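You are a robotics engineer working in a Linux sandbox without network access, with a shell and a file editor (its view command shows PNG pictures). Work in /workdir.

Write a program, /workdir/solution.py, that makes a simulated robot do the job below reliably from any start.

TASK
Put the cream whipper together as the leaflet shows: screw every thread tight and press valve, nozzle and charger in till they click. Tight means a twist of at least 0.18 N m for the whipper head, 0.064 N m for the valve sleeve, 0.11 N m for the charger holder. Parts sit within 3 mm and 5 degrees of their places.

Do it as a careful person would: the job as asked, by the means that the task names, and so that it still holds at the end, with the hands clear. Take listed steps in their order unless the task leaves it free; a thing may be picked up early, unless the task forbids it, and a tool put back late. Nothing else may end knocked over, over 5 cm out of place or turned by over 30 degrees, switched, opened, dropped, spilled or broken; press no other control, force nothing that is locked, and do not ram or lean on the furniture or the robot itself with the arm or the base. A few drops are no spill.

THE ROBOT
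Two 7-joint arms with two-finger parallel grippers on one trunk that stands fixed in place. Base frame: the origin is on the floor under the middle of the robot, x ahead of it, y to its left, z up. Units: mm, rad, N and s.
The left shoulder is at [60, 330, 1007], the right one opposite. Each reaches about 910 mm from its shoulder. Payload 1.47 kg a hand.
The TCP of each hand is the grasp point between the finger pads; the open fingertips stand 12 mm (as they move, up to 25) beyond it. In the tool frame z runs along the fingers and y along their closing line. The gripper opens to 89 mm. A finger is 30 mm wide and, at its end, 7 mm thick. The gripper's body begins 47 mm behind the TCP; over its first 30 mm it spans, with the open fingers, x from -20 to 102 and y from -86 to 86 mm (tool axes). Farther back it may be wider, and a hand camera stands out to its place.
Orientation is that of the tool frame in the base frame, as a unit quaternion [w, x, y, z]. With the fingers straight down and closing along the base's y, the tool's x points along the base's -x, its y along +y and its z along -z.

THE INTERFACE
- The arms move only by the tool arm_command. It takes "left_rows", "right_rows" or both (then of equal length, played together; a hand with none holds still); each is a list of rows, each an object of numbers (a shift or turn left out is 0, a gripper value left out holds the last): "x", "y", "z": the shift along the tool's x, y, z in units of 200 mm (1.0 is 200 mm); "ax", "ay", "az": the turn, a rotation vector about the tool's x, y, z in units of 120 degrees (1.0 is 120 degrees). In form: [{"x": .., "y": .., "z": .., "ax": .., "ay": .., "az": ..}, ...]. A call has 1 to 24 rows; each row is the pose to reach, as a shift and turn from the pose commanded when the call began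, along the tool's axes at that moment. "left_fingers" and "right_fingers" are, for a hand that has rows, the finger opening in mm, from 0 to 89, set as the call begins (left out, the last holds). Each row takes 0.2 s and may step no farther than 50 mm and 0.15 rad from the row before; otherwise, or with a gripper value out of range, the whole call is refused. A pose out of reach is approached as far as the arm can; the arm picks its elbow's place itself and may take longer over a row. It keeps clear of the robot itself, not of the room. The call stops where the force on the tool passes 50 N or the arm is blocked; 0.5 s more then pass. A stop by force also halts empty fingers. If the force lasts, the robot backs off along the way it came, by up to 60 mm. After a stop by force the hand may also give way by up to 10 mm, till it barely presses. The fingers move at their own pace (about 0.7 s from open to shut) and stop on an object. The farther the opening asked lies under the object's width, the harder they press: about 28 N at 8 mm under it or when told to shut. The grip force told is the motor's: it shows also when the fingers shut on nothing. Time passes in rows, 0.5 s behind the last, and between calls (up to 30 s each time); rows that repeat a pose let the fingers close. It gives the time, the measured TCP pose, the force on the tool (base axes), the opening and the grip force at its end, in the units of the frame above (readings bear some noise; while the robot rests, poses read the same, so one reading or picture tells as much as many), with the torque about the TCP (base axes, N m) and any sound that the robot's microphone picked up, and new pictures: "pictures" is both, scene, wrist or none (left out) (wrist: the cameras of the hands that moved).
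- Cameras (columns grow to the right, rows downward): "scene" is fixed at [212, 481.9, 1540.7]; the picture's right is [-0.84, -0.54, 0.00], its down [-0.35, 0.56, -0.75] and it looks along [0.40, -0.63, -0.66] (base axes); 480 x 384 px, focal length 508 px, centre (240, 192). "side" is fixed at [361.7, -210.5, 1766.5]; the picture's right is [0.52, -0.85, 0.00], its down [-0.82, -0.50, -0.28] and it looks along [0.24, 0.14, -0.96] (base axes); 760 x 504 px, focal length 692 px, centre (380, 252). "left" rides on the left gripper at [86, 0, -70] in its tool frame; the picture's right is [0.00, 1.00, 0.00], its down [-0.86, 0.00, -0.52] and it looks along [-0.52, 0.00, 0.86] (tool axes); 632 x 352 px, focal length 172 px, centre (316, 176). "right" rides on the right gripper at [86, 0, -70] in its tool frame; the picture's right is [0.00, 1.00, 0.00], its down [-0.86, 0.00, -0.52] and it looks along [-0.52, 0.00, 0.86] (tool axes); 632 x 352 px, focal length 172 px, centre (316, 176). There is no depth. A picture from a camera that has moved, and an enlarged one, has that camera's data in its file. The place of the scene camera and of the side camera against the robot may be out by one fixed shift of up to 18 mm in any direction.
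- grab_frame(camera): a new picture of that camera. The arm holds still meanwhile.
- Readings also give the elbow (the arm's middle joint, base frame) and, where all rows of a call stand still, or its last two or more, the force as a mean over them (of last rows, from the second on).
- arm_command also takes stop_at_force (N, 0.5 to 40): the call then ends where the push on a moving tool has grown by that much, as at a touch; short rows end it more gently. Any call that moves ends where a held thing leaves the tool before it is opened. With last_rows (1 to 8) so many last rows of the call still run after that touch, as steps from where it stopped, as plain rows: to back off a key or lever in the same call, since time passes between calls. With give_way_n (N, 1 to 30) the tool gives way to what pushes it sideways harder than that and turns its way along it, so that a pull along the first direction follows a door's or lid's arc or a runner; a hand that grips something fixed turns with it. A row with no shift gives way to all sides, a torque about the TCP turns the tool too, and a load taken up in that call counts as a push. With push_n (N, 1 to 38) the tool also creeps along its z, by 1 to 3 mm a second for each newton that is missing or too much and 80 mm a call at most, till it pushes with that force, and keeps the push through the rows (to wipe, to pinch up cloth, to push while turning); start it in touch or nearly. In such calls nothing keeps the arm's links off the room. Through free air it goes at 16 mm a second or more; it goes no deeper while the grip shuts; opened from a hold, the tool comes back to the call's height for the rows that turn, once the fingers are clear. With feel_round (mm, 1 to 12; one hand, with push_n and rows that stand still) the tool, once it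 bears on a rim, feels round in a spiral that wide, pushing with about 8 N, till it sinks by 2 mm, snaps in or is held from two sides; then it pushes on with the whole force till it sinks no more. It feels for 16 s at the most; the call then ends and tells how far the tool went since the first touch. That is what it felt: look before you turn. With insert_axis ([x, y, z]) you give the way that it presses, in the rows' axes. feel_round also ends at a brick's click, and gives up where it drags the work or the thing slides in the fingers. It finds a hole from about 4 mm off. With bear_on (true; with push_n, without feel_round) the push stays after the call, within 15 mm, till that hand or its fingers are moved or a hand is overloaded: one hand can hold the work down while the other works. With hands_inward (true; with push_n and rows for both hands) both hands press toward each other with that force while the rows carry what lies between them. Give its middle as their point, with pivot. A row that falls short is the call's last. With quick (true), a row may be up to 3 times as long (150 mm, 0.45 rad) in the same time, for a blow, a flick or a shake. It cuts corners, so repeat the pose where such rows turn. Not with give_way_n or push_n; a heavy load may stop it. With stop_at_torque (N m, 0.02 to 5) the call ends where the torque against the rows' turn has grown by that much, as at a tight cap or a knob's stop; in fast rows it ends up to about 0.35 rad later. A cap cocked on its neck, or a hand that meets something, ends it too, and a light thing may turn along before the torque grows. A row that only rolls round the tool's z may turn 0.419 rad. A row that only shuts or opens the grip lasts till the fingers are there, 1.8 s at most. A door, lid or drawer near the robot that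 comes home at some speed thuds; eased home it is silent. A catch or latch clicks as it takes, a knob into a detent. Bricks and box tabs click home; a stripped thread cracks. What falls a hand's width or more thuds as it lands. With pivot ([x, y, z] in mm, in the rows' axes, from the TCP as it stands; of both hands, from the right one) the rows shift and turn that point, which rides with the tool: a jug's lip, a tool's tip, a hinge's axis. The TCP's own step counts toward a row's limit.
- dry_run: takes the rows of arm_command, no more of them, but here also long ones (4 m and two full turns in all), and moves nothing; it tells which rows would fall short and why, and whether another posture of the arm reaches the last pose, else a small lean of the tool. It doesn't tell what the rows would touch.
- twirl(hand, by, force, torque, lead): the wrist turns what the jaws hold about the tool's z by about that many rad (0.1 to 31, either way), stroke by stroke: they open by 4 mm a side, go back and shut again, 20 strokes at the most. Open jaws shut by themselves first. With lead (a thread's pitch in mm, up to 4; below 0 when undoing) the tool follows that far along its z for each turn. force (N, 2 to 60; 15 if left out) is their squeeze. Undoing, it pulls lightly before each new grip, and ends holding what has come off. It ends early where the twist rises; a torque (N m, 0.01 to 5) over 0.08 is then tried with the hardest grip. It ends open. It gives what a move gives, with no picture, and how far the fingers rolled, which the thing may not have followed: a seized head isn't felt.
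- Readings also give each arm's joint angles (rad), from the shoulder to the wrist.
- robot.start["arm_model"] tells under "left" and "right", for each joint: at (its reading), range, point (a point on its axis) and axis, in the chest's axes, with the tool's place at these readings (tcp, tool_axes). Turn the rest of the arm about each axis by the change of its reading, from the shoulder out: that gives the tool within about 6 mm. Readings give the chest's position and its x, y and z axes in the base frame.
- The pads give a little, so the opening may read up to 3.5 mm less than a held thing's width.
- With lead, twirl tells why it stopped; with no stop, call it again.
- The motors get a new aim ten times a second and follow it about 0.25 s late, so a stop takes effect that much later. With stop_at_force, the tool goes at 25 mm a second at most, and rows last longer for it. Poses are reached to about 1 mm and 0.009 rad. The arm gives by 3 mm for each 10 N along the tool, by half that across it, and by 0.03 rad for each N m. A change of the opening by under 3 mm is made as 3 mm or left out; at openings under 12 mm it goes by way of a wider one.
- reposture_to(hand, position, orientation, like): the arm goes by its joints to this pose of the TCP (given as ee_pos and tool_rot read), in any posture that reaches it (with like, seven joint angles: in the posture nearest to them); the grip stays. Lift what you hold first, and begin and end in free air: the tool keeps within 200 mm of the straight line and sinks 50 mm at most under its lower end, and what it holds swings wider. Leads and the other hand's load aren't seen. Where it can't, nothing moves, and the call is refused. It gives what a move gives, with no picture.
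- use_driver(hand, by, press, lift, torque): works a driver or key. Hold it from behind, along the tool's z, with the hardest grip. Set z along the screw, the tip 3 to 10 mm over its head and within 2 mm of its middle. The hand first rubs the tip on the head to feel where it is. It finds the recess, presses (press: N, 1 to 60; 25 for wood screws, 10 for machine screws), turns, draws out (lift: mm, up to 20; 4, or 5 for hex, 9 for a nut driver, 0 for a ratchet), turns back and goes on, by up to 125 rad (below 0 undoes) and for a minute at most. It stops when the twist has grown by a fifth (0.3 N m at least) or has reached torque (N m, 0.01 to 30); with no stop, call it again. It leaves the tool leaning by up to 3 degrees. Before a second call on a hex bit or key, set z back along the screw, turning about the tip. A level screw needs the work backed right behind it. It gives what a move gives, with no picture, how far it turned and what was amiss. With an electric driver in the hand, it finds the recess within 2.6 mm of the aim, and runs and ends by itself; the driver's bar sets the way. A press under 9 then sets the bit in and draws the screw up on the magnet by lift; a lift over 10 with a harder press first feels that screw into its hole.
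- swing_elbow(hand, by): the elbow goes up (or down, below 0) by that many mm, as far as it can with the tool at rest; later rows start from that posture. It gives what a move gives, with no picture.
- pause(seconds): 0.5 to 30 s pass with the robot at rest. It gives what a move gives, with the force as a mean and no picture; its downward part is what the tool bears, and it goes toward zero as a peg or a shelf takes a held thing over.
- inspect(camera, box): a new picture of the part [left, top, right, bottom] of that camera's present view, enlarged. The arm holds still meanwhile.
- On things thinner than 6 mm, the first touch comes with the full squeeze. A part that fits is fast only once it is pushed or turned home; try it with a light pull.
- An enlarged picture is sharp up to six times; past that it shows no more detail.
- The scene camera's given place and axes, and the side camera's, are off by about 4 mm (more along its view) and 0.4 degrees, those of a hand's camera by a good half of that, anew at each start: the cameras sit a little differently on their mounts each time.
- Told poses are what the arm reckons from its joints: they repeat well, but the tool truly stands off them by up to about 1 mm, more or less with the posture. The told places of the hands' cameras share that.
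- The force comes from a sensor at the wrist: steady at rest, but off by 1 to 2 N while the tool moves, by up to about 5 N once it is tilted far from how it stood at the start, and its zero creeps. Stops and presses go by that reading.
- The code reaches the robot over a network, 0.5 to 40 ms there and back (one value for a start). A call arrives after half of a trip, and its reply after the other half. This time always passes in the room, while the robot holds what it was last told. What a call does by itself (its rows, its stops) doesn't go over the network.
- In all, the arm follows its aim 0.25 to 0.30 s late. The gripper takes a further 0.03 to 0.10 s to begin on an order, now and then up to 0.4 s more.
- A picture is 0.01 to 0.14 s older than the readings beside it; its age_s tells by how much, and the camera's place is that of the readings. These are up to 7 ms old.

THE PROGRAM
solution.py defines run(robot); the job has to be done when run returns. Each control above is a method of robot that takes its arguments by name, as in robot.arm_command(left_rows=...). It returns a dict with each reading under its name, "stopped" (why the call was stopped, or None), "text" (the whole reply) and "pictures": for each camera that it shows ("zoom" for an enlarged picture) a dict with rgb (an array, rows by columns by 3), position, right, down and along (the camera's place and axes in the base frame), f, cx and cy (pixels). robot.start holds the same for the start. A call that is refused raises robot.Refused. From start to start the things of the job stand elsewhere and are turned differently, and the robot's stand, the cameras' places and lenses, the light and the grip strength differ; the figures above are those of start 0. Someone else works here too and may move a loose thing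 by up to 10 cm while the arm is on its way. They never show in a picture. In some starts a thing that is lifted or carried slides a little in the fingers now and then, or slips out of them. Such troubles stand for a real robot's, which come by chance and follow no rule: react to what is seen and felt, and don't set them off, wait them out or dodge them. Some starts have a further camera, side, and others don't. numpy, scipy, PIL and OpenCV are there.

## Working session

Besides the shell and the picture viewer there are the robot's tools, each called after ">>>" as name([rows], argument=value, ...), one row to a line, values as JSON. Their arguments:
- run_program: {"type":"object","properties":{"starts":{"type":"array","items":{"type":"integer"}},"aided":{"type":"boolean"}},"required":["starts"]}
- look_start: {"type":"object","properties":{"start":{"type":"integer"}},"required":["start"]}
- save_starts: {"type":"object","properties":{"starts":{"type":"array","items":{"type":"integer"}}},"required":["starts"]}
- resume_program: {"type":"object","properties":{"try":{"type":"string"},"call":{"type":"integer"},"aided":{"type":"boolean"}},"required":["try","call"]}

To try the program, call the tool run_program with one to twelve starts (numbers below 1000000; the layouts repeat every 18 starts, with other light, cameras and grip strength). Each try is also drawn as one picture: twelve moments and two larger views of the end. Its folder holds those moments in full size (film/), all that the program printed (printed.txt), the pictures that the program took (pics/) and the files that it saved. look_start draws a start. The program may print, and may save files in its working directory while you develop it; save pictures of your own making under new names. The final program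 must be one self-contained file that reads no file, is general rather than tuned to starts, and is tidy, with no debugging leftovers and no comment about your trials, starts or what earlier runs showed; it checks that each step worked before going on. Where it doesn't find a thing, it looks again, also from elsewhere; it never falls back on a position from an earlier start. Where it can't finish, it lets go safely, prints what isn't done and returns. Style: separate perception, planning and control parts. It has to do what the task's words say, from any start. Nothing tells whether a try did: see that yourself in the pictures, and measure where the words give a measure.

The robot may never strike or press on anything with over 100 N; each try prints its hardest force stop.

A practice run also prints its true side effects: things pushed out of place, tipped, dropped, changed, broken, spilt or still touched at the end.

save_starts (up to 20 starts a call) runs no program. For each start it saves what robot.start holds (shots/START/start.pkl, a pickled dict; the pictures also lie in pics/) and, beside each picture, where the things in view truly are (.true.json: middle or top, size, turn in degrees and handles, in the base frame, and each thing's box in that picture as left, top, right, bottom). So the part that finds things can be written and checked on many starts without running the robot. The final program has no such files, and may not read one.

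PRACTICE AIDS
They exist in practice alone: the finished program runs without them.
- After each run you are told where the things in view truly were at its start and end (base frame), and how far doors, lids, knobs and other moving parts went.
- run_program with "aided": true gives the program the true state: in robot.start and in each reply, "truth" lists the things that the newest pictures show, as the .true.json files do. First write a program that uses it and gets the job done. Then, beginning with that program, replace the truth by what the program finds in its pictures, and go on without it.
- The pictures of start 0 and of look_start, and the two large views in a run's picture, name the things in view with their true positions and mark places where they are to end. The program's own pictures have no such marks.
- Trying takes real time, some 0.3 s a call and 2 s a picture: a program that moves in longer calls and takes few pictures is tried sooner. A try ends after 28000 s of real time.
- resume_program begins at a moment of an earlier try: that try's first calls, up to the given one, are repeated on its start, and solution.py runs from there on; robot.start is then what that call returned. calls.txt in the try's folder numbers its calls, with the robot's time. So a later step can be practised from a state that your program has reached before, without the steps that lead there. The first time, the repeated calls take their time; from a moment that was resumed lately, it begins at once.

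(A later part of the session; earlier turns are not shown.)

```bash
cd /workdir; kill 4302 4304; cat src/c_fit.py src/d_find.py
```

```text
from b_shapes import *
# ---8<---
# ============================================================================ perception: pictures and model fitting

CAMERA_MOUNT = Pose([85.5, 0.0, -69.45], rot_y(-np.radians(31.12)) @ rot_z(np.pi / 2))
FRAME_SIZE = np.array([632.0, 352.0])
FOCAL_LENGTH = 172.0
TABLE = 780.0


def finger_tip(opening):
    """How far the fingertips stand beyond the TCP; their links swing them forward as they shut."""
    return 25.0 - 52.3 + np.sqrt(52.3 ** 2 - (opening / 2 - 10.0) ** 2)


def ramp(value, low, high):
    return np.clip((value - low) / (high - low), 0.0, 1.0)


def sample(image, pixels):
    grid = np.asarray(pixels, np.float32).reshape(len(pixels), -1, 2)
    values = cv2.remap(image, grid, None, cv2.INTER_LINEAR, borderMode=cv2.BORDER_REPLICATE)
    return values.reshape(np.shape(pixels)[:-1] + image.shape[2:])


def tones(rgb):
    """Log red/green, log green/blue and log brightness: shadows change only the last."""
    log = np.log(cv2.GaussianBlur(rgb.astype(np.float32), (0, 0), 0.9) + 6.0)
    return np.stack([log[..., 0] - log[..., 1], log[..., 1] - log[..., 2], log.mean(axis=-1)], -1)


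def likeness(tone):
    """How well tones, taken against the table's wood, match each of COLOURS (last axis)."""
    warm, yellow, bright = np.moveaxis(tone, -1, 0)
    red, blue = ramp(warm, 0.2, 0.6), ramp(-warm - yellow, 0.75, 1.25)
    gold = ramp(yellow, 0.07, 0.3) * (1 - red)
    grey = ramp(-warm - yellow, 0.12, 0.42) * (1 - blue)
    wood = (1 - red) * (1 - blue) * (1 - gold) * (1 - grey)
    return np.stack([red, blue, gold, grey * ramp(-bright, -0.1, 0.5), grey * ramp(bright, -0.3, 0.3),
                     grey * ramp(bright, -1.0, -0.5), wood], -1)


class View:
    """A picture from a hand camera, with the tool's pose and the opening at that moment."""

    def __init__(self, picture, tcp, opening, mount, wood):
        axes = np.stack([picture[key] for key in ('right', 'down', 'along')], 1)
        self.tool = Pose(tcp, Rotation.from_matrix(axes).as_matrix() @ CAMERA_MOUNT.R.T)
        self.opening = opening
        self.camera = self.tool * mount
        self.f = float(picture['f'])
        self.centre = np.array([picture['cx'], picture['cy']], float) - 0.5
        self.rgb = np.asarray(picture['rgb'])
        self.tone = tones(self.rgb)
        self.wood = self._table_tone() if wood is None else wood
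        self.tone[..., :2] -= self.wood
        self.tone[..., 2] -= self._lighting()

    def _table_tone(self):
        ahead = level_grid((620.0, -80.0), (80.0, 240.0), 4.0, TABLE)
        return np.median(sample(self.tone, self.project(ahead))[..., :2], axis=(0, 1))

    def _lighting(self):
        """The brightness that wood has around each pixel."""
        small = self.tone[::8, ::8]
        weight = (np.hypot(small[..., 0], small[..., 1]) < 0.13).astype(np.float32)
        usual = np.median(small[..., 2][weight > 0]) if weight.mean() > 0.05 else np.median(small[..., 2])
        total, share = (cv2.GaussianBlur(image, (0, 0), 9) for image in (weight * small[..., 2], weight))
        return cv2.resize((total + 0.03 * usual) / (share + 0.03), self.tone.shape[1::-1])

    def project(self, points):
        q = self.camera.local(points)
        return self.centre + self.f * q[..., :2] / np.maximum(q[..., 2:], 1.0)

    def tone_at(self, points):
        return sample(self.tone, self.project(points))

    def sees(self, points):
        """Which points lie in the picture and not behind the camera's own gripper."""
        pixels, size = self.project(points), np.array(self.tone.shape[1::-1])
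        seen = np.all((pixels > 3) & (pixels < size - 4), axis=-1)
        eye, half, tip = self.tool.local(self.camera.p), self.opening / 2, finger_tip(self.opening)
        sight = self.tool.local(points) - eye
        boxes = [((-15, half + 0.5, tip - 42), (15, half + 7, tip + 0.5)),
                 ((-9, half + 1, tip - 45), (9, half + 13, tip - 8)),
                 ((-17, half - 4, tip - 80), (17, half + 45, tip - 39)), ((-40, -1, -160), (22, 56, -45))]
        for corner, opposite in boxes:
            for side in ([1, 1, 1], [1, -1, 1]):
                a, b = ((np.multiply(end, side) - eye) / (sight + 1e-9) for end in (corner, opposite))
                enter, leave = np.minimum(a, b).max(axis=-1), np.maximum(a, b).min(axis=-1)
                seen &= (enter >= leave) | (enter <= 0) | (enter >= 1)
        return seen


def level_grid(centre, half_size, spacing, height):
    """Points of a level rectangle; rows run along x, columns along y."""
    xs, ys = (c + np.arange(-half, half + 1e-6, spacing) for c, half in zip(centre, half_size))
    return np.stack(np.broadcast_arrays(xs[:, None], ys[None], height), -1)


def stitch(whole, tiles):
    """Join enlarged tiles into one picture, evening out their exposures against the whole frame."""
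    corners = np.array([[-tile['cx'], -tile['cy']] for tile in tiles])
    origin = corners.min(0)
    height, width = tiles[0]['rgb'].shape[:2]
    places = np.round(corners - origin).astype(int)
    rgb = np.zeros((places[:, 1].max() + height, places[:, 0].max() + width, 3), np.float32)
    filled = np.zeros(rgb.shape[:2], bool)
    for tile, (u, v) in zip(tiles, places):
        k = whole['f'] / tile['f']
        left, top = whole['cx'] - k * tile['cx'], whole['cy'] - k * tile['cy']
        same = cv2.getRectSubPix(whole['rgb'], (int(k * width), int(k * height)),
                                 (left + k * width / 2 - 0.5, top + k * height / 2 - 0.5))
        rgb[v:v + height, u:u + width] = tile['rgb'] * same.mean() / max(tile['rgb'].mean(), 1.0)
        filled[v:v + height, u:u + width] = True
    rgb[~filled] = cv2.dilate(rgb, np.ones((5, 5)))[~filled]
    return dict(tiles[0], rgb=np.clip(rgb, 0, 255).astype(np.uint8), cx=-origin[0], cy=-origin[1])


def visible(outline, view, blockers=()):
    """The piece of an outline that a view shows; blockers are (shape, pose) pairs that may hide it."""
    keep = view.sees(outline.points)
    for shape, pose in blockers:
        keep &= ~shape.hides(pose.local(outline.points), pose.local(view.camera.p))
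    return Outline(*(column[keep] for column in outline))


def edge_strengths(view, outline, offsets):
    """For each outline point, how much like its edge the picture looks at each outward offset (mm)."""
    pixel = np.linalg.norm(outline.points - view.camera.p, axis=1)[:, None, None] / view.f
    width = np.maximum(1.7 * pixel, 0.3) * outline.outward[:, None]
    places = outline.points[:, None] + offsets[:, None] * outline.outward[:, None]
    inner, outer = (np.mean([view.tone_at(places + side * width + shift * outline.tangents[:, None])
                             for shift in (-0.7, 0.0, 0.7)], axis=0) for side in (-1, 1))
    step = np.linalg.norm((inner - outer) / (0.25, 0.3, 0.7), axis=-1)
    own = np.take_along_axis(likeness(inner) - likeness(outer), outline.colour[:, None, None], -1)[..., 0]
    own = np.where(outline.crease[:, None], np.abs(own), own)
    return step * (0.6 + np.clip(own, -0.4, 0.6))


def settle(outlines, views, centre, reach, slack, drift):
    """The small motion (shift, turn about centre) that best lays outlines on the pictures' edges.

    slack holds the motion's expected spread, a 6 x 6 matrix of its columns; drift is the motion made so far.
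    """
    offsets = np.linspace(-reach, reach, 41)
    strength = np.vstack([edge_strengths(view, outline, offsets) for view, outline in zip(views, outlines)])
    before, middle, after = strength[:, :-2], strength[:, 1:-1], strength[:, 2:]
    peaks = np.where((middle >= before) & (middle > after), np.tanh(middle / 0.8), 0.0)
    places = offsets[1:-1] + 0.025 * reach * (after - before) / np.maximum(2 * middle - before - after, 1e-6)
    lever = np.vstack([np.c_[o.outward, np.cross(o.points - centre, o.outward)] for o in outlines])
    stiffness, motion, rows = np.linalg.inv(slack @ slack.T), np.zeros(6), np.arange(len(lever))
    for spread in reach * np.array([1.0, 0.7, 0.5, 0.35, 0.25, 0.2]):
        appeal = peaks / (1 + ((places - (lever @ motion)[:, None]) / spread) ** 2)
        best = appeal.argmax(axis=1)
        weight = appeal[rows, best] ** 2 / (spread + 0.3) ** 2
        motion = np.linalg.solve(lever.T * weight @ lever + stiffness,
                                 lever.T * weight @ places[rows, best] - stiffness @ drift)
    return motion


def spread(shift, tilt, axes=np.eye(3)):
    """Slack for a fit: spreads of shift (mm) and turn (rad) along the given axes."""
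    return np.kron(np.eye(2), axes) * np.r_[np.broadcast_to(shift, 3), np.broadcast_to(tilt, 3)]


def fit(shape, pose, views, reaches, slack, blockers=(), spacing=1.5):
    """Refine a pose so that the shape's edges lie on the pictures' edges."""
    drift, middle = np.zeros(6), getattr(shape, 'middle', np.zeros(3))
    for reach in reaches:
        pairs = [(visible(shape.outline(pose, view.camera.p, spacing), view, blockers), view) for view in views]
        pairs = [(outline, view) for outline, view in pairs if len(outline.points) > 3]
        if not pairs:
            break
        motion = settle(*zip(*pairs), pose(middle), reach, slack, drift)
        pose, drift = pose.turned(turn(motion[3:]), pose(middle)).shifted(motion[:3]), drift + motion
    return pose


def support(shape, pose, views, blockers=(), spacing=1.5):
    """From 0 to 1: how well the pictures bear out the shape's edges and colours at a pose."""
    marks, count = [], 0
    for view in views:
        whole = shape.outline(pose, view.camera.p, spacing)
        outline = visible(whole, view, blockers)
        if len(outline.points) > 3:
            count += len(whole.points)
            edge = np.tanh(edge_strengths(view, outline, np.linspace(-0.6, 0.6, 5)).max(axis=1) / 0.8)
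            inner, outer = (likeness(view.tone_at(outline.points + side * outline.outward)) for side in (-2.2, 2.2))
            own = np.where(outline.crease, 1.0, (inner - outer)[np.arange(len(edge)), outline.colour])
            marks.append(np.sqrt(edge) * (0.25 + 0.75 * ramp(own, 0.0, 0.6)) * ramp(edge, 0.05, 0.25))
    marks = np.concatenate(marks) if marks else np.zeros(1)
    return float(marks.sum() / max(len(marks), 0.5 * count, 1.0))
from c_fit import *
# ---8<---
# ============================================================================ perception: finding things

Sighting = namedtuple('Sighting', 'pose support')


def finger_outline(view, side):
    """The tip, the inner edge and the outer edge of one open finger."""
    edges = [((15, 3, -1.6), (15, 6, -1.6), (0, 0, 1), 0.5), ((11, 0.4, -1), (-11, 0.4, -1), (0, -1, 0), 2.0),
             ((15, 7.5, -2), (15, 7.5, -18), (0, 1, 0), 2.0)]
    root, mirror = np.array([0, view.opening / 2, finger_tip(view.opening)]), np.array([1, side, 1])
    rows = np.vstack([segment((root + a) * mirror, (root + b) * mirror, out * mirror, spacing, False)
                      for a, b, out, spacing in edges])
    points, tangents = view.tool(rows[:, :3]), rows[:, 3:6] @ view.tool.R.T
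    normal = unit(np.cross(tangents, points - view.camera.p))
    normal *= np.sign(np.sum(normal @ view.tool.R * rows[:, 6:9], axis=1))[:, None]
    return Outline(points, tangents, normal, rows[:, 9] > 0, np.full(len(rows), COLOURS.index('black')))


def calibrate_mount(views):
    """The camera's true place on the hand, from a picture of each finger, and how well the fingers show."""
    mount = CAMERA_MOUNT
    outlines = [finger_outline(view, side) for view, side in zip(views, (1, -1))]
    for reach in (7.0, 4.0, 2.0, 1.0):
        motion = settle(outlines, views, views[0].camera.p, reach, spread(10.0, 1e-5), np.zeros(6))
        mount = mount.shifted(-motion[:3] @ views[0].tool.R)
        for view in views:
            view.camera = view.tool * mount
    marks = [edge_strengths(view, outline, np.linspace(-0.2, 0.2, 3)).max(axis=1) > 0.3
             for view, outline in zip(views, outlines)]
    return mount, float(np.mean(marks))


def level_map(views, grid, measure):
    """A measure of the tones at grid points, averaged over the views that see them."""
    seen = [view.sees(grid) for view in views]
    total = sum(measure(view.tone_at(grid)) * mask for view, mask in zip(views, seen))
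    return (total / np.maximum(sum(seen), 1)).astype(np.float32)


def saturation(tone):
    return tone[..., 0] + tone[..., 1]


def find_table(views):
    """Where the table's top begins (x) and where it ends on the left (y)."""
    def border(profiles):
        step = ndimage.convolve1d(profiles, [1.0] * 4 + [0.0] + [-1.0] * 4, axis=0, mode='nearest')
        return int(np.percentile(step, 35, axis=1).argmax())
    grid = level_grid((460.0, -120.0), (150.0, 240.0), 1.5, TABLE)
    front = grid[border(level_map(views, grid, saturation)), 0, 0]
    grid = level_grid((front + 130.0, 280.0), (120.0, 200.0), 1.5, TABLE)[:, ::-1]
    return front, grid[0, border(level_map(views, grid, saturation).T), 1]


def find_grey_edge(views, centre, half_size, length):
    """The frame at the middle of a straight stretch along which the wood gives way to something grey behind it."""
    best, spacing = [], 2.0
    for yaw in np.radians(np.arange(-8.0, 8.5, 1.0)):
        grid = Pose(np.r_[centre, 0.0], rot_z(yaw))(level_grid((0.0, 0.0), half_size, spacing, TABLE + 3.0))
        grey = ramp(-level_map(views, grid, saturation), 0.05, 0.3)
        step = ndimage.convolve1d(grey, [1.0] * 5 + [0.0] + [-1.0] * 5, axis=0, mode='nearest')
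        score = ndimage.uniform_filter1d(step, int(length / spacing), axis=1, mode='constant')
        place = grid[np.unravel_index(score.argmax(), score.shape)]
        best.append((score.max() / 5.0, Pose(place - 3.0 * UP, rot_z(yaw))))
    return Sighting(*max(best, key=lambda entry: entry[0])[::-1])


def find_back_row(views, front, left):
    """Sightings of the front edges of the scale and of the leaflet, which stands to its right."""
    leaflet = find_grey_edge(views, (front + 300.0, left - 450.0), (90.0, 320.0), 2 * LEAFLET_HALF_WIDTH)
    end = leaflet.pose.p[1] + LEAFLET_HALF_WIDTH
    scale = find_grey_edge(views, (front + 300.0, (left + end) / 2), (90.0, max(left - end, 40.0) / 2), 150.0)
    return scale, leaflet


def find_board(views, centre, half_size):
    """The parts board, by its four straight sides."""
    best, spacing = [], 2.0
    half = BOARD.solids[0].half[:2]
    for yaw in np.radians(np.arange(-12.0, 13.0, 2.0)):
        frame = Pose(np.r_[centre[:2], 0.0], rot_z(yaw))
        grid = frame(level_grid((0.0, 0.0), half_size + half, spacing, TABLE + 10.0))
        bright, score = level_map(views, grid, lambda tone: tone[..., 2]), 1.0
        for axis in (0, 1):
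            edge = ndimage.maximum_filter1d(np.minimum(np.abs(np.gradient(bright, axis=axis)), 0.06), 2, axis)
            side = ndimage.uniform_filter1d(edge, int(2 * half[1 - axis] / spacing), 1 - axis)
            for sign in (1, -1):
                score = score * np.roll(side, sign * int(round(half[axis] / spacing)), axis)
        rim = (half / spacing).astype(int)
        inner = score[rim[0]:-rim[0], rim[1]:-rim[1]]
        place = grid[tuple(np.unravel_index(inner.argmax(), inner.shape) + rim)]
        best.append((inner.max(), Pose(place - 10.0 * UP, frame.R)))
    pose = max(best, key=lambda entry: entry[0])[1]
    pose = fit(BOARD, pose, views, (5.0, 3.0, 2.0), spread((8, 8, 0.05), (1e-4, 1e-4, 0.1)), spacing=3.0)
    return Sighting(pose, support(BOARD, pose, views, spacing=3.0))


def peaks(score, count, radius):
    """The highest separate peaks of a map."""
    top = (score == ndimage.maximum_filter(score, 2 * radius + 1)) & (score > 0.1)
    return np.argwhere(top)[np.argsort(-score[top])[:count]]


def match(image, inside):
    """How well a colour map is filled inside a mask and empty just around it."""
    around = ndimage.binary_dilation(inside, iterations=4) & ~ndimage.binary_dilation(inside)
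    return cv2.filter2D(image, -1, (inside / inside.sum() - 0.8 * around / around.sum()).astype(np.float32),
                        borderType=cv2.BORDER_CONSTANT)


def guesses(part, views, centre, half_size, allowed, count):
    """Rough poses of a part from its colour, seen as if from straight above."""
    spacing, found = 1.5, []
    marker = part.solids[-1] if part is BOTTLE else part.solids[0]
    colour = COLOURS.index(marker.colour)
    patch = level_grid((0.0, 0.0), 2 * [spacing * np.ceil(max(part.length / 2, part.radius) / spacing + 6)], spacing, 0.0)
    rests = {marker.heights[-1]: [(np.eye(3), marker.distance(patch + (marker.heights[-1] - 0.01) * UP) < 0)]}
    if part in SLENDER:
        sideways = [align(UP, heading(yaw)) for yaw in np.linspace(0, 2 * np.pi, 24, endpoint=False)]
        rests[part.radius] = [(R, marker.distance(patch @ R + part.middle) < 0) for R in sideways]
    for height, poses in rests.items():
        floor = TABLE + (0.0 if part is BOTTLE else 4.0)
        grid = level_grid(centre[:2], half_size, spacing, floor + height)
        image = level_map(views, grid, lambda tone: likeness(tone)[..., colour])
        scores = np.array([match(image, inside) for _, inside in poses])
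        for row, column in peaks(scores.max(axis=0) * allowed(grid), count, 8):
            R, place = poses[scores[:, row, column].argmax()][0], grid[row, column]
            middle = place if len(poses) > 1 else place + (part.length / 2 - height) * UP
            found.append((scores[:, row, column].max(), Pose(middle - R @ part.middle, R)))
    return [pose for score, pose in found if score > 0.55 * max(score for score, _ in found)]


def on_end(part, pose):
    return part in SLENDER and abs(pose.z[2]) > 0.7


def variants(part, pose):
    """Poses that look much like a pose, to be told apart by fitting each."""
    if part is BOTTLE:
        turns = [np.eye(3)]
    elif part is HEAD:
        turns = [rot_z(yaw) for yaw in np.linspace(0, 2 * np.pi, 12, endpoint=False)]
    elif part is SEAL:
        turns = [np.eye(3)] + [turn(0.45 * heading(yaw)) for yaw in np.linspace(0, 2 * np.pi, 4, endpoint=False)]
    else:
        turns = [np.eye(3), turn(np.pi * (heading(0.0) if on_end(part, pose) else UP))]
    return [pose.turned(R, pose(part.middle)) for R in turns]


def refine(part, starts, views, blockers, reach=7.0):
    """The best fit of a part from several starting poses, and the other fits."""
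    slack = spread((10, 10, 0.05), 1e-4) if part is BOTTLE else spread(8.0, 0.3)
    rough = [fit(part, pose, views, (reach, 4.0), slack, blockers, 3.0) for pose in starts]
    rough.sort(key=lambda pose: -support(part, pose, views, blockers, 3.0))
    fine = [fit(part, pose, views, (4.0, 2.0, 1.5), slack, blockers) for pose in rough[:4]]
    rated = [Sighting(pose, support(part, pose, views, blockers)) for pose in fine]
    return sorted(rated, key=lambda sighting: -sighting.support)


def locate(part, views, centre, half_size, on_table, others):
    """Sightings of a part within a level rectangle, the best first; others are the things already known."""
    def vacant(points):
        gaps = [shape.distance(pose.local(points)) for shape, pose in others if shape.colour == part.colour]
        return on_table(points) & (np.min(gaps, axis=0) > 2.0 if gaps else True)
    blockers = [(shape, pose) for shape, pose in others if shape.radius > 25.0]
    found = []
    for guess in guesses(part, views, centre, half_size, vacant, 3):
        found += refine(part, variants(part, guess), views, blockers)
    found = [sighting for sighting in found if vacant(sighting.pose(part.middle))]
    return sorted(found, key=lambda sighting: -sighting.support * (0.8 if on_end(part, sighting.pose) else 1.0))


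def find_in_hand(part, held, view):
    """A part's pose in the frame of the tool that holds it; it may have slid or swung between the pads."""
    tool, anchor = view.tool, held(part.middle)
    slack = spread((4.0, 0.4, 2.0), (0.02, 0.15, 0.15 if part is HEAD else 0.02), tool.R)
    slides = [(0.0, 0.0), (-7.0, 0.0), (7.0, 0.0), (0.0, -0.3), (0.0, 0.3)]
    starts = [tool * held.turned(rot_y(swing), anchor).shifted([slide, 0.0, 0.0]) for slide, swing in slides]
    fits = [fit(part, pose, [view], (4.0, 2.0, 1.0), slack) for pose in starts]
    marks = [support(part, pose, [view]) * (1.0 if pose is fits[0] else 0.9) for pose in fits]
    return Sighting(tool.inverse() * fits[int(np.argmax(marks))], max(marks))
```

```bash
cd /workdir; cat src/e_kinematics.py src/f_plan.py
```

```text
from d_find import *
# ---8<---
# ============================================================================ planning: arms and obstacles

class Kinematics:
    """One arm's geometry, taken from the robot's arm model."""

    def __init__(self, model, chest):
        self.limits = np.array(model['range'])
        frame, points, axes = Pose(chest.p, chest.R), [], []
        for point, axis, reading in zip(np.array(model['point']), unit(model['axis']), model['at']):
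            points.append(frame(point))
            axes.append(frame.R @ axis)
            frame = frame * Pose([0, 0, 0]).turned(turn(-reading * axis), point)
        self.points, self.axes = np.array(points), np.array(axes)
        self.tool = frame * Pose(model['tcp'], np.array(model['tool_axes']).T)
        self.signs = np.sign(self.axes.sum(axis=1))
        self.shoulder = self.points[1]
        self.upper = (self.points[3] - self.points[1])[[0, 2]]
        self.fore = (self.points[5] - self.points[3])[[0, 2]]
        self.offset, _, self.length = (self.tool.p - self.points[5]) * [-1, 1, 1]

    def links(self, joints):
        """The places of the shoulder, the elbow and the wrist."""
        R, points = np.eye(3), [self.points[0]]
        for axis, angle, link in zip(self.axes[:5], joints, np.diff(self.points, axis=0)):
            R = R @ turn(angle * axis)
            points.append(points[-1] + R @ link)
        return points[1::2]

    def _chain(self, pose, spin):
        """Joints for given angles of the last joint, with the elbow straight above the arm."""
        across = np.outer(np.cos(spin), -pose.R[:, 0]) + np.outer(np.sin(spin), pose.R[:, 1])
        wrist = pose.p - self.length * pose.z + self.offset * across - self.shoulder
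        a, b = np.linalg.norm(self.upper), np.linalg.norm(self.fore)
        span = np.linalg.norm(wrist, axis=1)
        slope = np.arctan2(np.hypot(wrist[:, 0], wrist[:, 1]), wrist[:, 2])
        rise = np.arccos(np.clip((a * a + span ** 2 - b * b) / (2 * a * span), -1, 1))
        drop = np.arccos(np.clip((b * b + span ** 2 - a * a) / (2 * b * span), -1, 1))
        q1 = np.arctan2(wrist[:, 1], wrist[:, 0])
        q2 = slope - rise - np.arctan2(*self.upper)
        pitch = slope + drop - np.arctan2(*self.fore)
        along = np.stack([np.sin(pitch) * np.cos(q1), np.sin(pitch) * np.sin(q1), np.cos(pitch)], 1)
        side = np.stack([-np.sin(q1), np.cos(q1), 0 * q1], 1)
        hinge = -np.outer(np.cos(spin), pose.R[:, 1]) - np.outer(np.sin(spin), pose.R[:, 0])
        below = np.stack([np.cos(pitch) * np.cos(q1), np.cos(pitch) * np.sin(q1), -np.sin(pitch)], 1)
        q5 = np.arctan2(-np.sum(hinge * below, 1), np.sum(hinge * side, 1))
        q6 = np.arctan2(-np.sum(along * across, 1), along @ pose.z)
        joints = np.stack([q1, q2, 0 * q1, pitch - q2, q5, q6, wrap(spin)], 1) * self.signs
        return joints, np.sum(hinge * along, 1), a + b - span

    def inverse(self, pose, slack=4.0, margin=0.04):
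        """The elbow-up posture with the least twisted wrist that reaches the pose, or None."""
        spin = np.linspace(-np.pi, np.pi, 49)
        _, miss, _ = self._chain(pose, spin)
        i = np.flatnonzero(miss[:-1] * miss[1:] <= 0)
        if not len(i):
            return None
        roots = spin[i] + (spin[1] - spin[0]) * miss[i] / (miss[i] - miss[i + 1] + 1e-12)
        joints, _, spare = self._chain(pose, roots)
        good = (spare > slack) & (np.abs(joints[:, 5]) > 0.25) & (np.abs(joints[:, 4]) < 2.0)
        good &= np.all((joints > self.limits[:, 0] + margin) & (joints < self.limits[:, 1] - margin), 1)
        return joints[good][np.argmin(np.abs(joints[good, 4]))] if good.any() else None


class Gripper(Shape):
    """The hand at one opening, with the points and margins by which it is kept clear of things."""

    def __init__(self, opening):
        half, tip = opening / 2, finger_tip(opening)
        knuckle = [np.interp(opening, (0, 20, 40, 89), ends) for ends in ((42, 51, 59, 77), (-43, -48, -53, -75))]
        pieces = [(Block('black', (-22, -54, -90), (22, 54, -47)), 14.0, 3.0),
                  (Block('black', (-38, -53, -160), (38, 53, -90)), 20.0, 4.0),
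                  (Block('black', (-58, -15, -125), (-30, 15, -80)), 15.0, 3.0),
                  (Block('black', (60, -22, -104), (110, 22, -67)), 12.0, 2.0),
                  (rod('white', (0, 0, -160), (0, 0, -270), 46.0), 25.0, 6.0)]
        for side in (1, -1):
            pieces += [(Block('black', (-15, side * half, tip - 40), (15, side * (half + 7.5), tip)), 5.0, 0.0),
                       (Block('black', (-8, side * (half + 7), tip - 45), (8, side * (half + 13), tip - 9)), 7.0, 0.0),
                       (rod('black', (0, side * (half + 9), tip - 44), (0, side * knuckle[0], knuckle[1]), 9.0), 9.0, 1.0)]
        super().__init__('gripper', *(solid for solid, _, _ in pieces))
        skins = [solid.surface(spacing) for solid, spacing, _ in pieces]
        self.skin = np.vstack(skins)
        self.margins = np.concatenate([np.full(len(skin), piece[2]) for skin, piece in zip(skins, pieces)])


@functools.lru_cache(maxsize=None)
def _gripper(opening):
    return Gripper(opening)


def gripper(opening):
    return _gripper(round(min(opening, 89.0)))


LINK_RADIUS = 52.0


def arm_body(kinematics, joints, tool, opening):
    """An arm as an obstacle."""
    line = kinematics.links(joints)
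    rods = [rod('white', a - 30.0 * unit(b - a), b + 30.0 * unit(b - a), LINK_RADIUS) for a, b in zip(line, line[1:])]
    return [(gripper(opening), tool), (Shape('arm', *rods), Pose([0, 0, 0]))]


class Room:
    """The table, the scale and the leaflet along its back and whatever stands to its left, as one obstacle."""

    hub, span = np.zeros(3), np.inf

    def __init__(self, front, left, scale, leaflet):
        self.front, self.left, self.scale, self.leaflet = front, left, scale, leaflet
        self.table = Shape('table', Block('wood', (front, -1000, TABLE - 60), (1200, left, TABLE)))
        self.beside = Block('white', (front + 70, left + 85, 0), (2000, 2000, 2500))

    def back_row(self, points):
        depth, across, height = np.moveaxis(self.leaflet.local(points) + [3.0, 0.0, -20.0], -1, 0)
        leaflet = np.maximum(np.maximum(-depth, 0.57 * height - 0.82 * depth), across - LEAFLET_HALF_WIDTH - 25.0)
        return np.minimum(SCALE.distance(self.scale.local(points)), leaflet)

    def inset(self, points):
        """How far points lie inside the table's free top, seen from above."""
        low = points[..., :3] * [1, 1, 0] + (TABLE + 5.0) * UP
        return np.min([low[..., 0] - self.front, self.left - low[..., 1], self.back_row(low)], axis=0)

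    def may_hold(self, points):
        return self.inset(points) > -12.0

    def distance(self, points):
        return np.minimum(np.minimum(self.table.distance(points), self.beside.distance(points)), self.back_row(points))


def clearance(points, margins, obstacles):
    """The least room between points (last axes) and obstacles, a list of (shape, pose); 30 mm at the most."""
    flat, margins = points.reshape(-1, 3), np.broadcast_to(margins, points.shape[:-1]).ravel()
    room, squares, reach = np.full(len(flat), 30.0), np.einsum('ij,ij->i', flat, flat), margins.max() + 30.0
    for shape, pose in obstacles:
        hub = pose(shape.hub)
        near = np.flatnonzero(squares - flat @ (2 * hub) < (shape.span + reach) ** 2 - hub @ hub)
        if len(near):
            room[near] = np.minimum(room[near], shape.distance(pose.local(flat[near])) - margins[near])
    return room.reshape(points.shape[:-1]).min(axis=-1)
from e_kinematics import *
# ---8<---
# ============================================================================ planning: grasps, routes and places

Grasp = namedtuple('Grasp', 'tool opening width cost')
Load = namedtuple('Load', 'part held width')
GripZone = namedtuple('GripZone', 'height radius depths fitting_offsets other_offsets')
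GRIP_ZONES = {
    BOTTLE: GripZone(135.0, 21.0, (16.0, 12.0), (0.0,), ()),
    SEAL: GripZone(7.0, 21.0, (3.5, 2.0), (0.0,), (-6.0, 6.0)),
    HEAD: GripZone(28.0, 28.0, (20.0, 15.0, 11.0), (0.0,), (-6.0, 6.0)),
    VALVE: GripZone(16.0, 6.8, (5.3, 4.2, 3.2), (-11.5, -13.0), (0.0, -6.0, 6.0, 12.0)),
    SLEEVE: GripZone(14.0, 11.0, (9.0, 7.0, 5.0, 3.5), (-11.5, -15.0), (0.0, -6.0, 7.0, 14.0)),
    NOZZLE: GripZone(9.0, 9.0, (7.3, 5.5, 3.8), (-9.0, -12.0), (0.0, -5.0, 6.0, 12.0)),
    CHARGER: GripZone(36.0, 9.0, (7.3, 5.5, 3.8), (0.0, 6.0, -7.0, -14.0), (14.0, 21.0, -21.0)),
    HOLDER: GripZone(37.0, 13.3, (11.0, 8.0, 5.5, 3.8), (-8.0, 0.0, 7.0, -16.0, -23.0), (16.0, 24.0))}
SIDE_GRIP = np.array([[0.0, 0.0, -1.0], [0.0, 1.0, 0.0], [1.0, 0.0, 0.0]])
APPROACH = 45.0
WHIPPER_YAW = np.radians(-95.0)


def load_of(part, pose, grasp):
    """How a part will sit in the hand once the fingers have centred it and squared it."""
    held, anchor = grasp.tool.inverse() * pose, GRIP_ZONES[part].height * UP
    held = held.turned(align(held.z, held.z * [1, 0, 1]), held(anchor))
    return Load(part, held.shifted([0.0, -held(anchor)[1], 0.0]), grasp.width)


def lift_of(part):
    return 14.0 if part is BOTTLE else 24.0


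def lookout(part, tool):
    """Above and behind the pose that fits a part: the camera sees both the part and its seat."""
    behind = 90.0 * tool.z if part in SLENDER else 60.0 * tool.R[:, 0]
    return tool.shifted((SEATS[part].entry + 16.0) * UP - behind * [1, 1, 0])


class Planner:
    """Plans for one arm among obstacles."""

    def __init__(self, kinematics, room, obstacles):
        self.kinematics, self.room = kinematics, room
        self.obstacles = [(room, Pose([0, 0, 0]))] + list(obstacles)

    def gap(self, tools, opening, load=None, also=()):
        """The room around the hand and its load at each of several poses."""
        hand = gripper(opening)
        points, margins = hand.skin, hand.margins
        if load:
            skin = load.held(load.part.skin[::3])
            points, margins = np.vstack([points, skin]), np.r_[margins, np.zeros(len(skin))]
        return clearance(np.array([tool(points) for tool in tools]), margins, self.obstacles + list(also))

    def posture(self, tool, slack=6.0):
        """Joint angles that reach a pose with the arm clear of things, or None."""
        joints = self.kinematics.inverse(tool, slack)
        if joints is None:
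            return None
        _, elbow, wrist = self.kinematics.links(joints)
        line = elbow + np.linspace(0, 1, 8)[:, None] * (wrist - elbow)
        return joints if clearance(line, LINK_RADIUS, self.obstacles) > 5.0 else None

    def reaches(self, tool, back=APPROACH, slack=6.0):
        """Whether the arm reaches a pose straight from some way behind it, with some slack before it is stretched."""
        near = self.posture(tool, slack)
        far = self.posture(tool * Pose([0, 0, -back]), slack) if back and near is not None else near
        return far is not None and np.abs(near - far).max() < 0.6 and abs(near[6]) < 2.85 and near[5] > 0

    # ------------------------------------------------------------------------ grasps

    @staticmethod
    def grasp_axes(part, pose, for_fitting):
        """Tool axes whose closing line crosses the part's axis, each with a cost."""
        spins = np.arange(0.0, 2 * np.pi, np.radians(7.5)) + azimuth(UP @ pose.R)
        pitches = np.arange(-180.0, 180.0, 7.5)
        if for_fitting:
            pitches = np.array([0, -5, 5, -10, 10, -15, 15, -22] if part in SLENDER else [-90, -97, -83, -105, -75, -68])
        if part not in SLENDER:
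            spins, pitches = spins[::2], pitches[np.abs(pitches + 90) < (25 if part is BOTTLE else 46)]
        pitches = np.radians(pitches)
        axes = (pose.R @ np.array([rot_z(spin) for spin in spins]) @ SIDE_GRIP)[:, None] @ np.array([rot_y(p) for p in pitches])
        lean, slope = np.arccos(np.clip(-axes[..., 2, 2], -1, 1)), np.abs(np.arcsin(np.clip(axes[..., 2, 1], -1, 1)))
        skew = np.abs(wrap(2 * pitches + (0.0 if part in SLENDER else np.pi))) / 2
        good = (lean < np.radians(50 if on_end(part, pose) else 36)) & (slope < np.radians(23))
        return zip(axes[good], (2.0 * lean + 4.0 * slope + 2.0 * skew)[good])

    def is_open(self, grasp, part, pose, spare):
        """Whether the open hand gets to a grasp with room to spare on both sides of the fingers."""
        path = [grasp.tool * Pose([0, 0, -back]) for back in (0.0, 15.0, APPROACH)]
        return (self.gap(path, grasp.opening + 2 * spare).min() > 1.0
                and self.gap(path, grasp.opening, also=[(part, pose)]).min() > 1.0
                and self.gap([grasp.tool.shifted(lift_of(part) * UP)], grasp.width)[0] > 1.0)

    def grasps(self, part, pose, for_fitting, failed=()):
        """Grasps of a part that are free and within reach, the best first; those like failed ones come later."""
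        zone = GRIP_ZONES[part]
        offsets = zone.fitting_offsets if for_fitting else sorted(zone.fitting_offsets + zone.other_offsets, key=abs)
        width, anchor, options = 2 * zone.radius, pose(zone.height * UP), []
        for R, cost in self.grasp_axes(part, pose, for_fitting):
            if self.reaches(Pose(anchor - 18.0 * R[:, 2], R)):
                cost += 0.1 * abs(wrap(azimuth(R[:, 0]) - azimuth(anchor - self.kinematics.shoulder)))
                for (i, offset), (j, depth) in itertools.product(enumerate(offsets), enumerate(zone.depths)):
                    tool = Pose(anchor - R @ [offset, 0.0, finger_tip(width) - depth], R)
                    doubt = sum(np.linalg.norm(tool.p - old.p) < 5.0 and np.trace(R.T @ old.R) > 2.97 for old in failed)
                    options += [(cost + 0.25 * i + 0.35 * j + doubt + extra, tool, gap, spare)
                                for gap, spare, extra in ((6.5, 2.0, 0.0), (4.0, 1.5, 0.3), (2.5, 0.3, 1.0))]
        done = set()
        for cost, tool, gap, spare in sorted(options, key=lambda option: option[0]):
            grasp = Grasp(tool, width + 2 * gap, width, cost)
            if tool in done or self.gap([tool], width)[0] < 1.0:
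                done.add(tool)
            elif self.is_open(grasp, part, pose, spare) and self.reaches(tool):
                done.add(tool)
                yield grasp

    def takes_easily(self, part, rest):
        """Whether a part resting there could be taken for fitting from straight above, with room to spare."""
        zone = GRIP_ZONES[part]
        bearings = [azimuth(rest.z)] if part in SLENDER else azimuth(rest.R[:, 1]) + np.array([0.0, np.pi])
        for R in map(tool_axes, bearings):
            back = [zone.fitting_offsets[0], 0.0, finger_tip(2 * zone.radius) - zone.depths[-1]]
            tool = Pose(rest(zone.height * UP) - R @ back, R)
            path = [tool * Pose([0, 0, -lift]) for lift in (8.0, APPROACH + 25.0)]
            if self.reaches(tool, APPROACH + 25.0, 25.0) and self.gap(path, 2 * zone.radius + 22.0).min() > 8.0:
                return True
        return False

    def release(self, load, rest):
        """The tool's pose and opening for laying its load down in a resting pose, or None."""
        tools = [rest * load.held.inverse()]
        if load.part in SLENDER:
            level = unit(np.cross(rest.z, UP))
            tools = [tools[0].turned(turn(rest.z * np.arctan2(np.cross(tools[0].R[:, 1], side) @ rest.z,
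                                                               tools[0].R[:, 1] @ side)), rest.p) for side in (level, -level)]
        tool = min(tools, key=lambda tool: tool.z[2])
        opening = 2 * GRIP_ZONES[load.part].radius + 12.0
        if tool.z[2] < -0.6 and self.reaches(tool):
            for height in (0.7, 3.0, 6.0):
                raised = tool.shifted(height * UP)
                if min(self.gap([raised], width)[0] for width in (load.width, opening + 4.0)) > 1.2:
                    return Grasp(raised, opening, load.width, height)
        return None

    def fitting_pose(self, load, whipper):
        """The tool's pose that holds its load at its seat, or None."""
        part, held = load.part, load.held
        upright = align(held.z, UP)
        if part is HEAD:
            bearing = azimuth(upright[:, 1]) + np.pi / 2 + WHIPPER_YAW + 0.15 - azimuth(upright @ held.R[:, 0])
        else:
            bearing = azimuth(-whipper.R[:, 0]) if part in SLENDER else 0.0
        for turned in np.radians([0.0, -12.0, 12.0, -25.0, 25.0, -40.0, 40.0]):
            R = rot_z(bearing + turned - np.pi / 2 - azimuth(upright[:, 1])) @ upright
            tool = Pose(whipper(SEATS[part].place.p) - R @ held.p, R)
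            lowest = tool.shifted((SEATS[part].entry if part is SEAL else 0.0) * UP)
            if (self.reaches(tool, 0.0) and self.reaches(lookout(part, tool), 0.0)
                    and min(self.gap([lowest], load.width + extra)[0] for extra in (0.0, 12.0)) > 0.5):
                return tool
        return None

    # ------------------------------------------------------------------------ looking

    def viewpoint(self, target, size, sideways, distances):
        """A pose from which the camera sees a thing of some size from above and to one side, or None."""
        radial = azimuth(target - self.kinematics.shoulder)
        tries = itertools.product(distances, (1.0, 0.5), (0.15, 0.5, -0.15), (0.3, 0.65, 0.0), (0.0, 0.9, -0.9))
        for distance, share, short, lean, twist in tries:
            ray = unit(UP + share * sideways * heading(radial + np.pi / 2) - short * heading(radial))
            R = tool_axes(radial + twist, lean)
            tool = Pose(target + distance * ray - R @ CAMERA_MOUNT.p, R)
            seen = (tool * CAMERA_MOUNT).local(target)
            sight = target + np.arange(size + 20.0, distance, 15.0)[:, None] * ray
            if (-0.7 < seen[1] / seen[2] < -0.05 and abs(seen[0] / seen[2]) < 0.9 and self.reaches(tool, 0.0)
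                    and clearance(sight, 12.0, self.obstacles) > 0 and self.gap([tool], 89.0)[0] > 15.0):
                return tool
        return None

    # ------------------------------------------------------------------------ routes

    def stance(self, tool, joints):
        """A pose as place, lean and bearing; the bearing counts on from where the wrist can turn."""
        lean = turn_vector(align(-UP, tool.z))
        usual = azimuth(tool.p - self.kinematics.shoulder) - joints[6] * self.kinematics.signs[6]
        return np.r_[tool.p, lean, usual + wrap(azimuth(turn(-lean) @ tool.R[:, 0]) - usual)]

    @staticmethod
    def leg(start, end, step):
        """The poses between two stances."""
        span = end - start
        count = int(np.ceil(max(np.linalg.norm(span[:3]) / step, (np.linalg.norm(span[3:6]) + abs(span[6])) / 0.14, 1)))
        stances = start + np.arange(1, count + 1)[:, None] / count * span
        return [Pose(s[:3], turn(s[3:6]) @ tool_axes(s[6])) for s in stances]

    def waypoints(self, start, goal):
        """Stances through which a route may lead."""
        low, high = sorted((start[2], goal[2]))
        across = np.arange(min(start[1], goal[1]) - 110.0, max(start[1], goal[1]) + 130.0, 70.0)
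        places = [start[:2], goal[:2], *itertools.product(self.room.front + np.arange(-40.0, 290.0, 40.0), across)]
        heights = np.unique(np.round([low, low + 28.0, low + 75.0, high + 20.0, max(high + 70.0, 1070.0)]))
        turns = np.unique(np.round([start[3:], goal[3:], np.r_[0, 0, 0, goal[6]], np.r_[0, 0, 0, start[6]]], 2), axis=0)
        return np.array([np.r_[place, height, axes] for place in places for height in heights for axes in turns])

    def route(self, tool, joints, goal, opening, load=None):
        """Legs, as pairs of stances, from a pose to a goal; a load is kept low and over the table. None if no way."""
        final = self.kinematics.inverse(goal)
        if final is None:
            return None
        nodes = np.array([self.stance(tool, joints), self.stance(goal, final)])
        ends, end_margins = nodes[:, :3], np.minimum(self.gap([tool, goal], opening, load) - 0.7, 9.0)

        def are_clear(poses):
            near_end = np.linalg.norm(np.array([pose.p for pose in poses])[:, None] - ends, axis=-1) < 70.0
            return self.gap(poses, opening, load) > np.where(near_end, end_margins, 9.0).min(axis=1)

        def is_free(a, b):
            poses = self.leg(a, b, 14.0)
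            if not (are_clear(poses[::-4]).all() and are_clear(poses).all()):
                return False
            postures = [self.posture(pose, 1.0) for pose in poses[::-2]]
            return all(q is not None and q[5] > 0 for q in postures) and np.all(np.abs(np.diff(postures, axis=0)) < 0.9)

        if (not load or abs(goal.p[2] - tool.p[2]) < 30.0) and is_free(*nodes):
            return [nodes]
        nodes = np.vstack([nodes, self.waypoints(*nodes)])
        span = nodes[:, None].astype(np.float32) - nodes[None].astype(np.float32)
        cost = np.linalg.norm(span[..., :3], axis=-1) + 70.0 * np.linalg.norm(span[..., 3:], axis=-1)
        if load:
            risk = 1 + (nodes[:, 2] - nodes[:, 2].min()) / 50.0 + 6.0 * ramp(self.room.inset(nodes), 50.0, 0.0)
            cost = cost * (risk[:, None] + risk[None]) / 2
        return shortest_way(nodes, cost + 60.0, is_free)


def shortest_way(nodes, cost, is_free):
    """The cheapest chain of free legs from the first node to the second; legs are checked only when they count."""
    usable, queue, reached = {1: True}, [(cost[0, 1], 0.0, 0, None)], {}
    for _ in range(6000):
        if not queue:
            break
        _, spent, node, parent = heapq.heappop(queue)
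        if node in reached:
            continue
        if parent is not None:
            if node not in usable:
                usable[node] = is_free(nodes[node], nodes[node])
            if not (usable[node] and is_free(nodes[parent], nodes[node])):
                continue
        reached[node] = parent
        if node == 1:
            legs = []
            while reached[node] is not None:
                legs.insert(0, nodes[[reached[node], node]])
                node = reached[node]
            return legs
        for other in [1, *np.argsort(cost[node] + 1.3 * cost[:, 1])]:
            if other not in reached and usable.get(other, True):
                total = spent + cost[node, other]
                heapq.heappush(queue, (total + (other != 1) * 1.3 * cost[other, 1], total, other, node))
    return None


Site = namedtuple('Site', 'place hold body')
HOLD_APPROACH = 75.0


def hold_pose(place, bearing):
    """The left hand round the bottle's waist, leaning down, with its camera underneath."""
    R = tool_axes(bearing, np.radians(68.0), np.pi)
    return Pose(np.r_[place[:2], TABLE + 89.0] - 13.0 * R[:, 2], R)


def hold_path(hold):
    """From free air down to the hold."""
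    far = hold * Pose([0, 0, -190.0])
    return [far.shifted(80.0 * UP), far, hold * Pose([0, 0, -HOLD_APPROACH]), hold]


def site_at(place, left):
    """The best way for the left arm's planner to steady a bottle at a place, or None."""
    radial = azimuth(place - left.kinematics.shoulder)
    for turned in np.radians([12.0, 18.0, -12.0, 24.0, -18.0]):
        path = hold_path(hold_pose(place, radial + turned))
        postures = [left.posture(tool, 8.0) for tool in path]
        if (all(q is not None and q[5] < 0 for q in postures) and np.ptp([q[6] for q in postures]) < 1.0
                and left.gap(path, 85.0).min() > 2.0):
            return Site(np.r_[place[:2], TABLE], path[-1], arm_body(left.kinematics, postures[-1], path[-1], 62.0))
    return None


def crowding(site):
    """The room that the bottle, the hand that steadies it and the hand that works on it take up."""
    column = Shape('column', Lathe('steel', [(0, 52), (140, 52)]))
    return site.body + [(gripper(85.0), site.hold * Pose([0, 0, -HOLD_APPROACH])), (column, Pose(site.place))]


def choose_site(left, parts):
    """Where to build the whipper: well inside the table, to the right, and in the way of few parts."""
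    room, best = left.room, (np.inf, None)
    for inset, y in itertools.product(np.arange(85.0, 170.0, 15.0), np.arange(-440.0, -150.0, 15.0)):
        site = site_at(np.array([room.front + inset, y, TABLE]), left)
        if site:
            gaps = np.array([clearance(pose(part.skin), 0.0, crowding(site)) for part, pose in parts])
            cost = 2.0 * np.sum(gaps < 8.0) + np.sum(1 - np.clip(gaps, 0, 30) / 30) + abs(inset - 125.0) / 30.0 + y / 120.0
            best = min(best, (cost, site), key=lambda entry: entry[0])
    return best[1]


def resting_places(part, near, room, board, obstacles):
    """Free level resting poses for a part, on the table or the board, the nearest first."""
    grid = level_grid((room.front + 150.0, room.left - 420.0), (130.0, 400.0), 20.0, TABLE).reshape(-1, 3)
    options = []
    for yaw in np.radians([0.0, 45.0, 90.0, -45.0, -90.0, 135.0]):
        R = align(UP, heading(yaw)) if part in SLENDER else rot_z(yaw - np.pi / 2)
        rest = Pose(part.radius * UP - R @ part.middle if part in SLENDER else 0 * UP, R)
        skins = grid[:, None] + rest(part.surface(12.0))
        beyond_board = np.max(np.abs(board.local(skins)[..., :2]) - BOARD.solids[0].half[:2], axis=-1)
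        on_board, inset = beyond_board.max(axis=1) < -12.0, room.inset(skins).min(axis=1)
        gap = clearance(skins + (10.0 * on_board[:, None, None] + 14.0) * UP, 0.0, obstacles)
        good = (on_board | (beyond_board.min(axis=1) > 15.0)) & (inset > 28.0) & (gap > 13.0)
        risk = np.linalg.norm(grid - near, axis=1) + 200.0 * ramp(inset, 80.0, 25.0) + 60.0 * on_board + 10.0 * abs(yaw)
        options += [(risk[i], rest.shifted(grid[i] + 10.0 * on_board[i] * UP)) for i in np.flatnonzero(good)]
    return [rest for _, rest in sorted(options, key=lambda option: option[0])]
```

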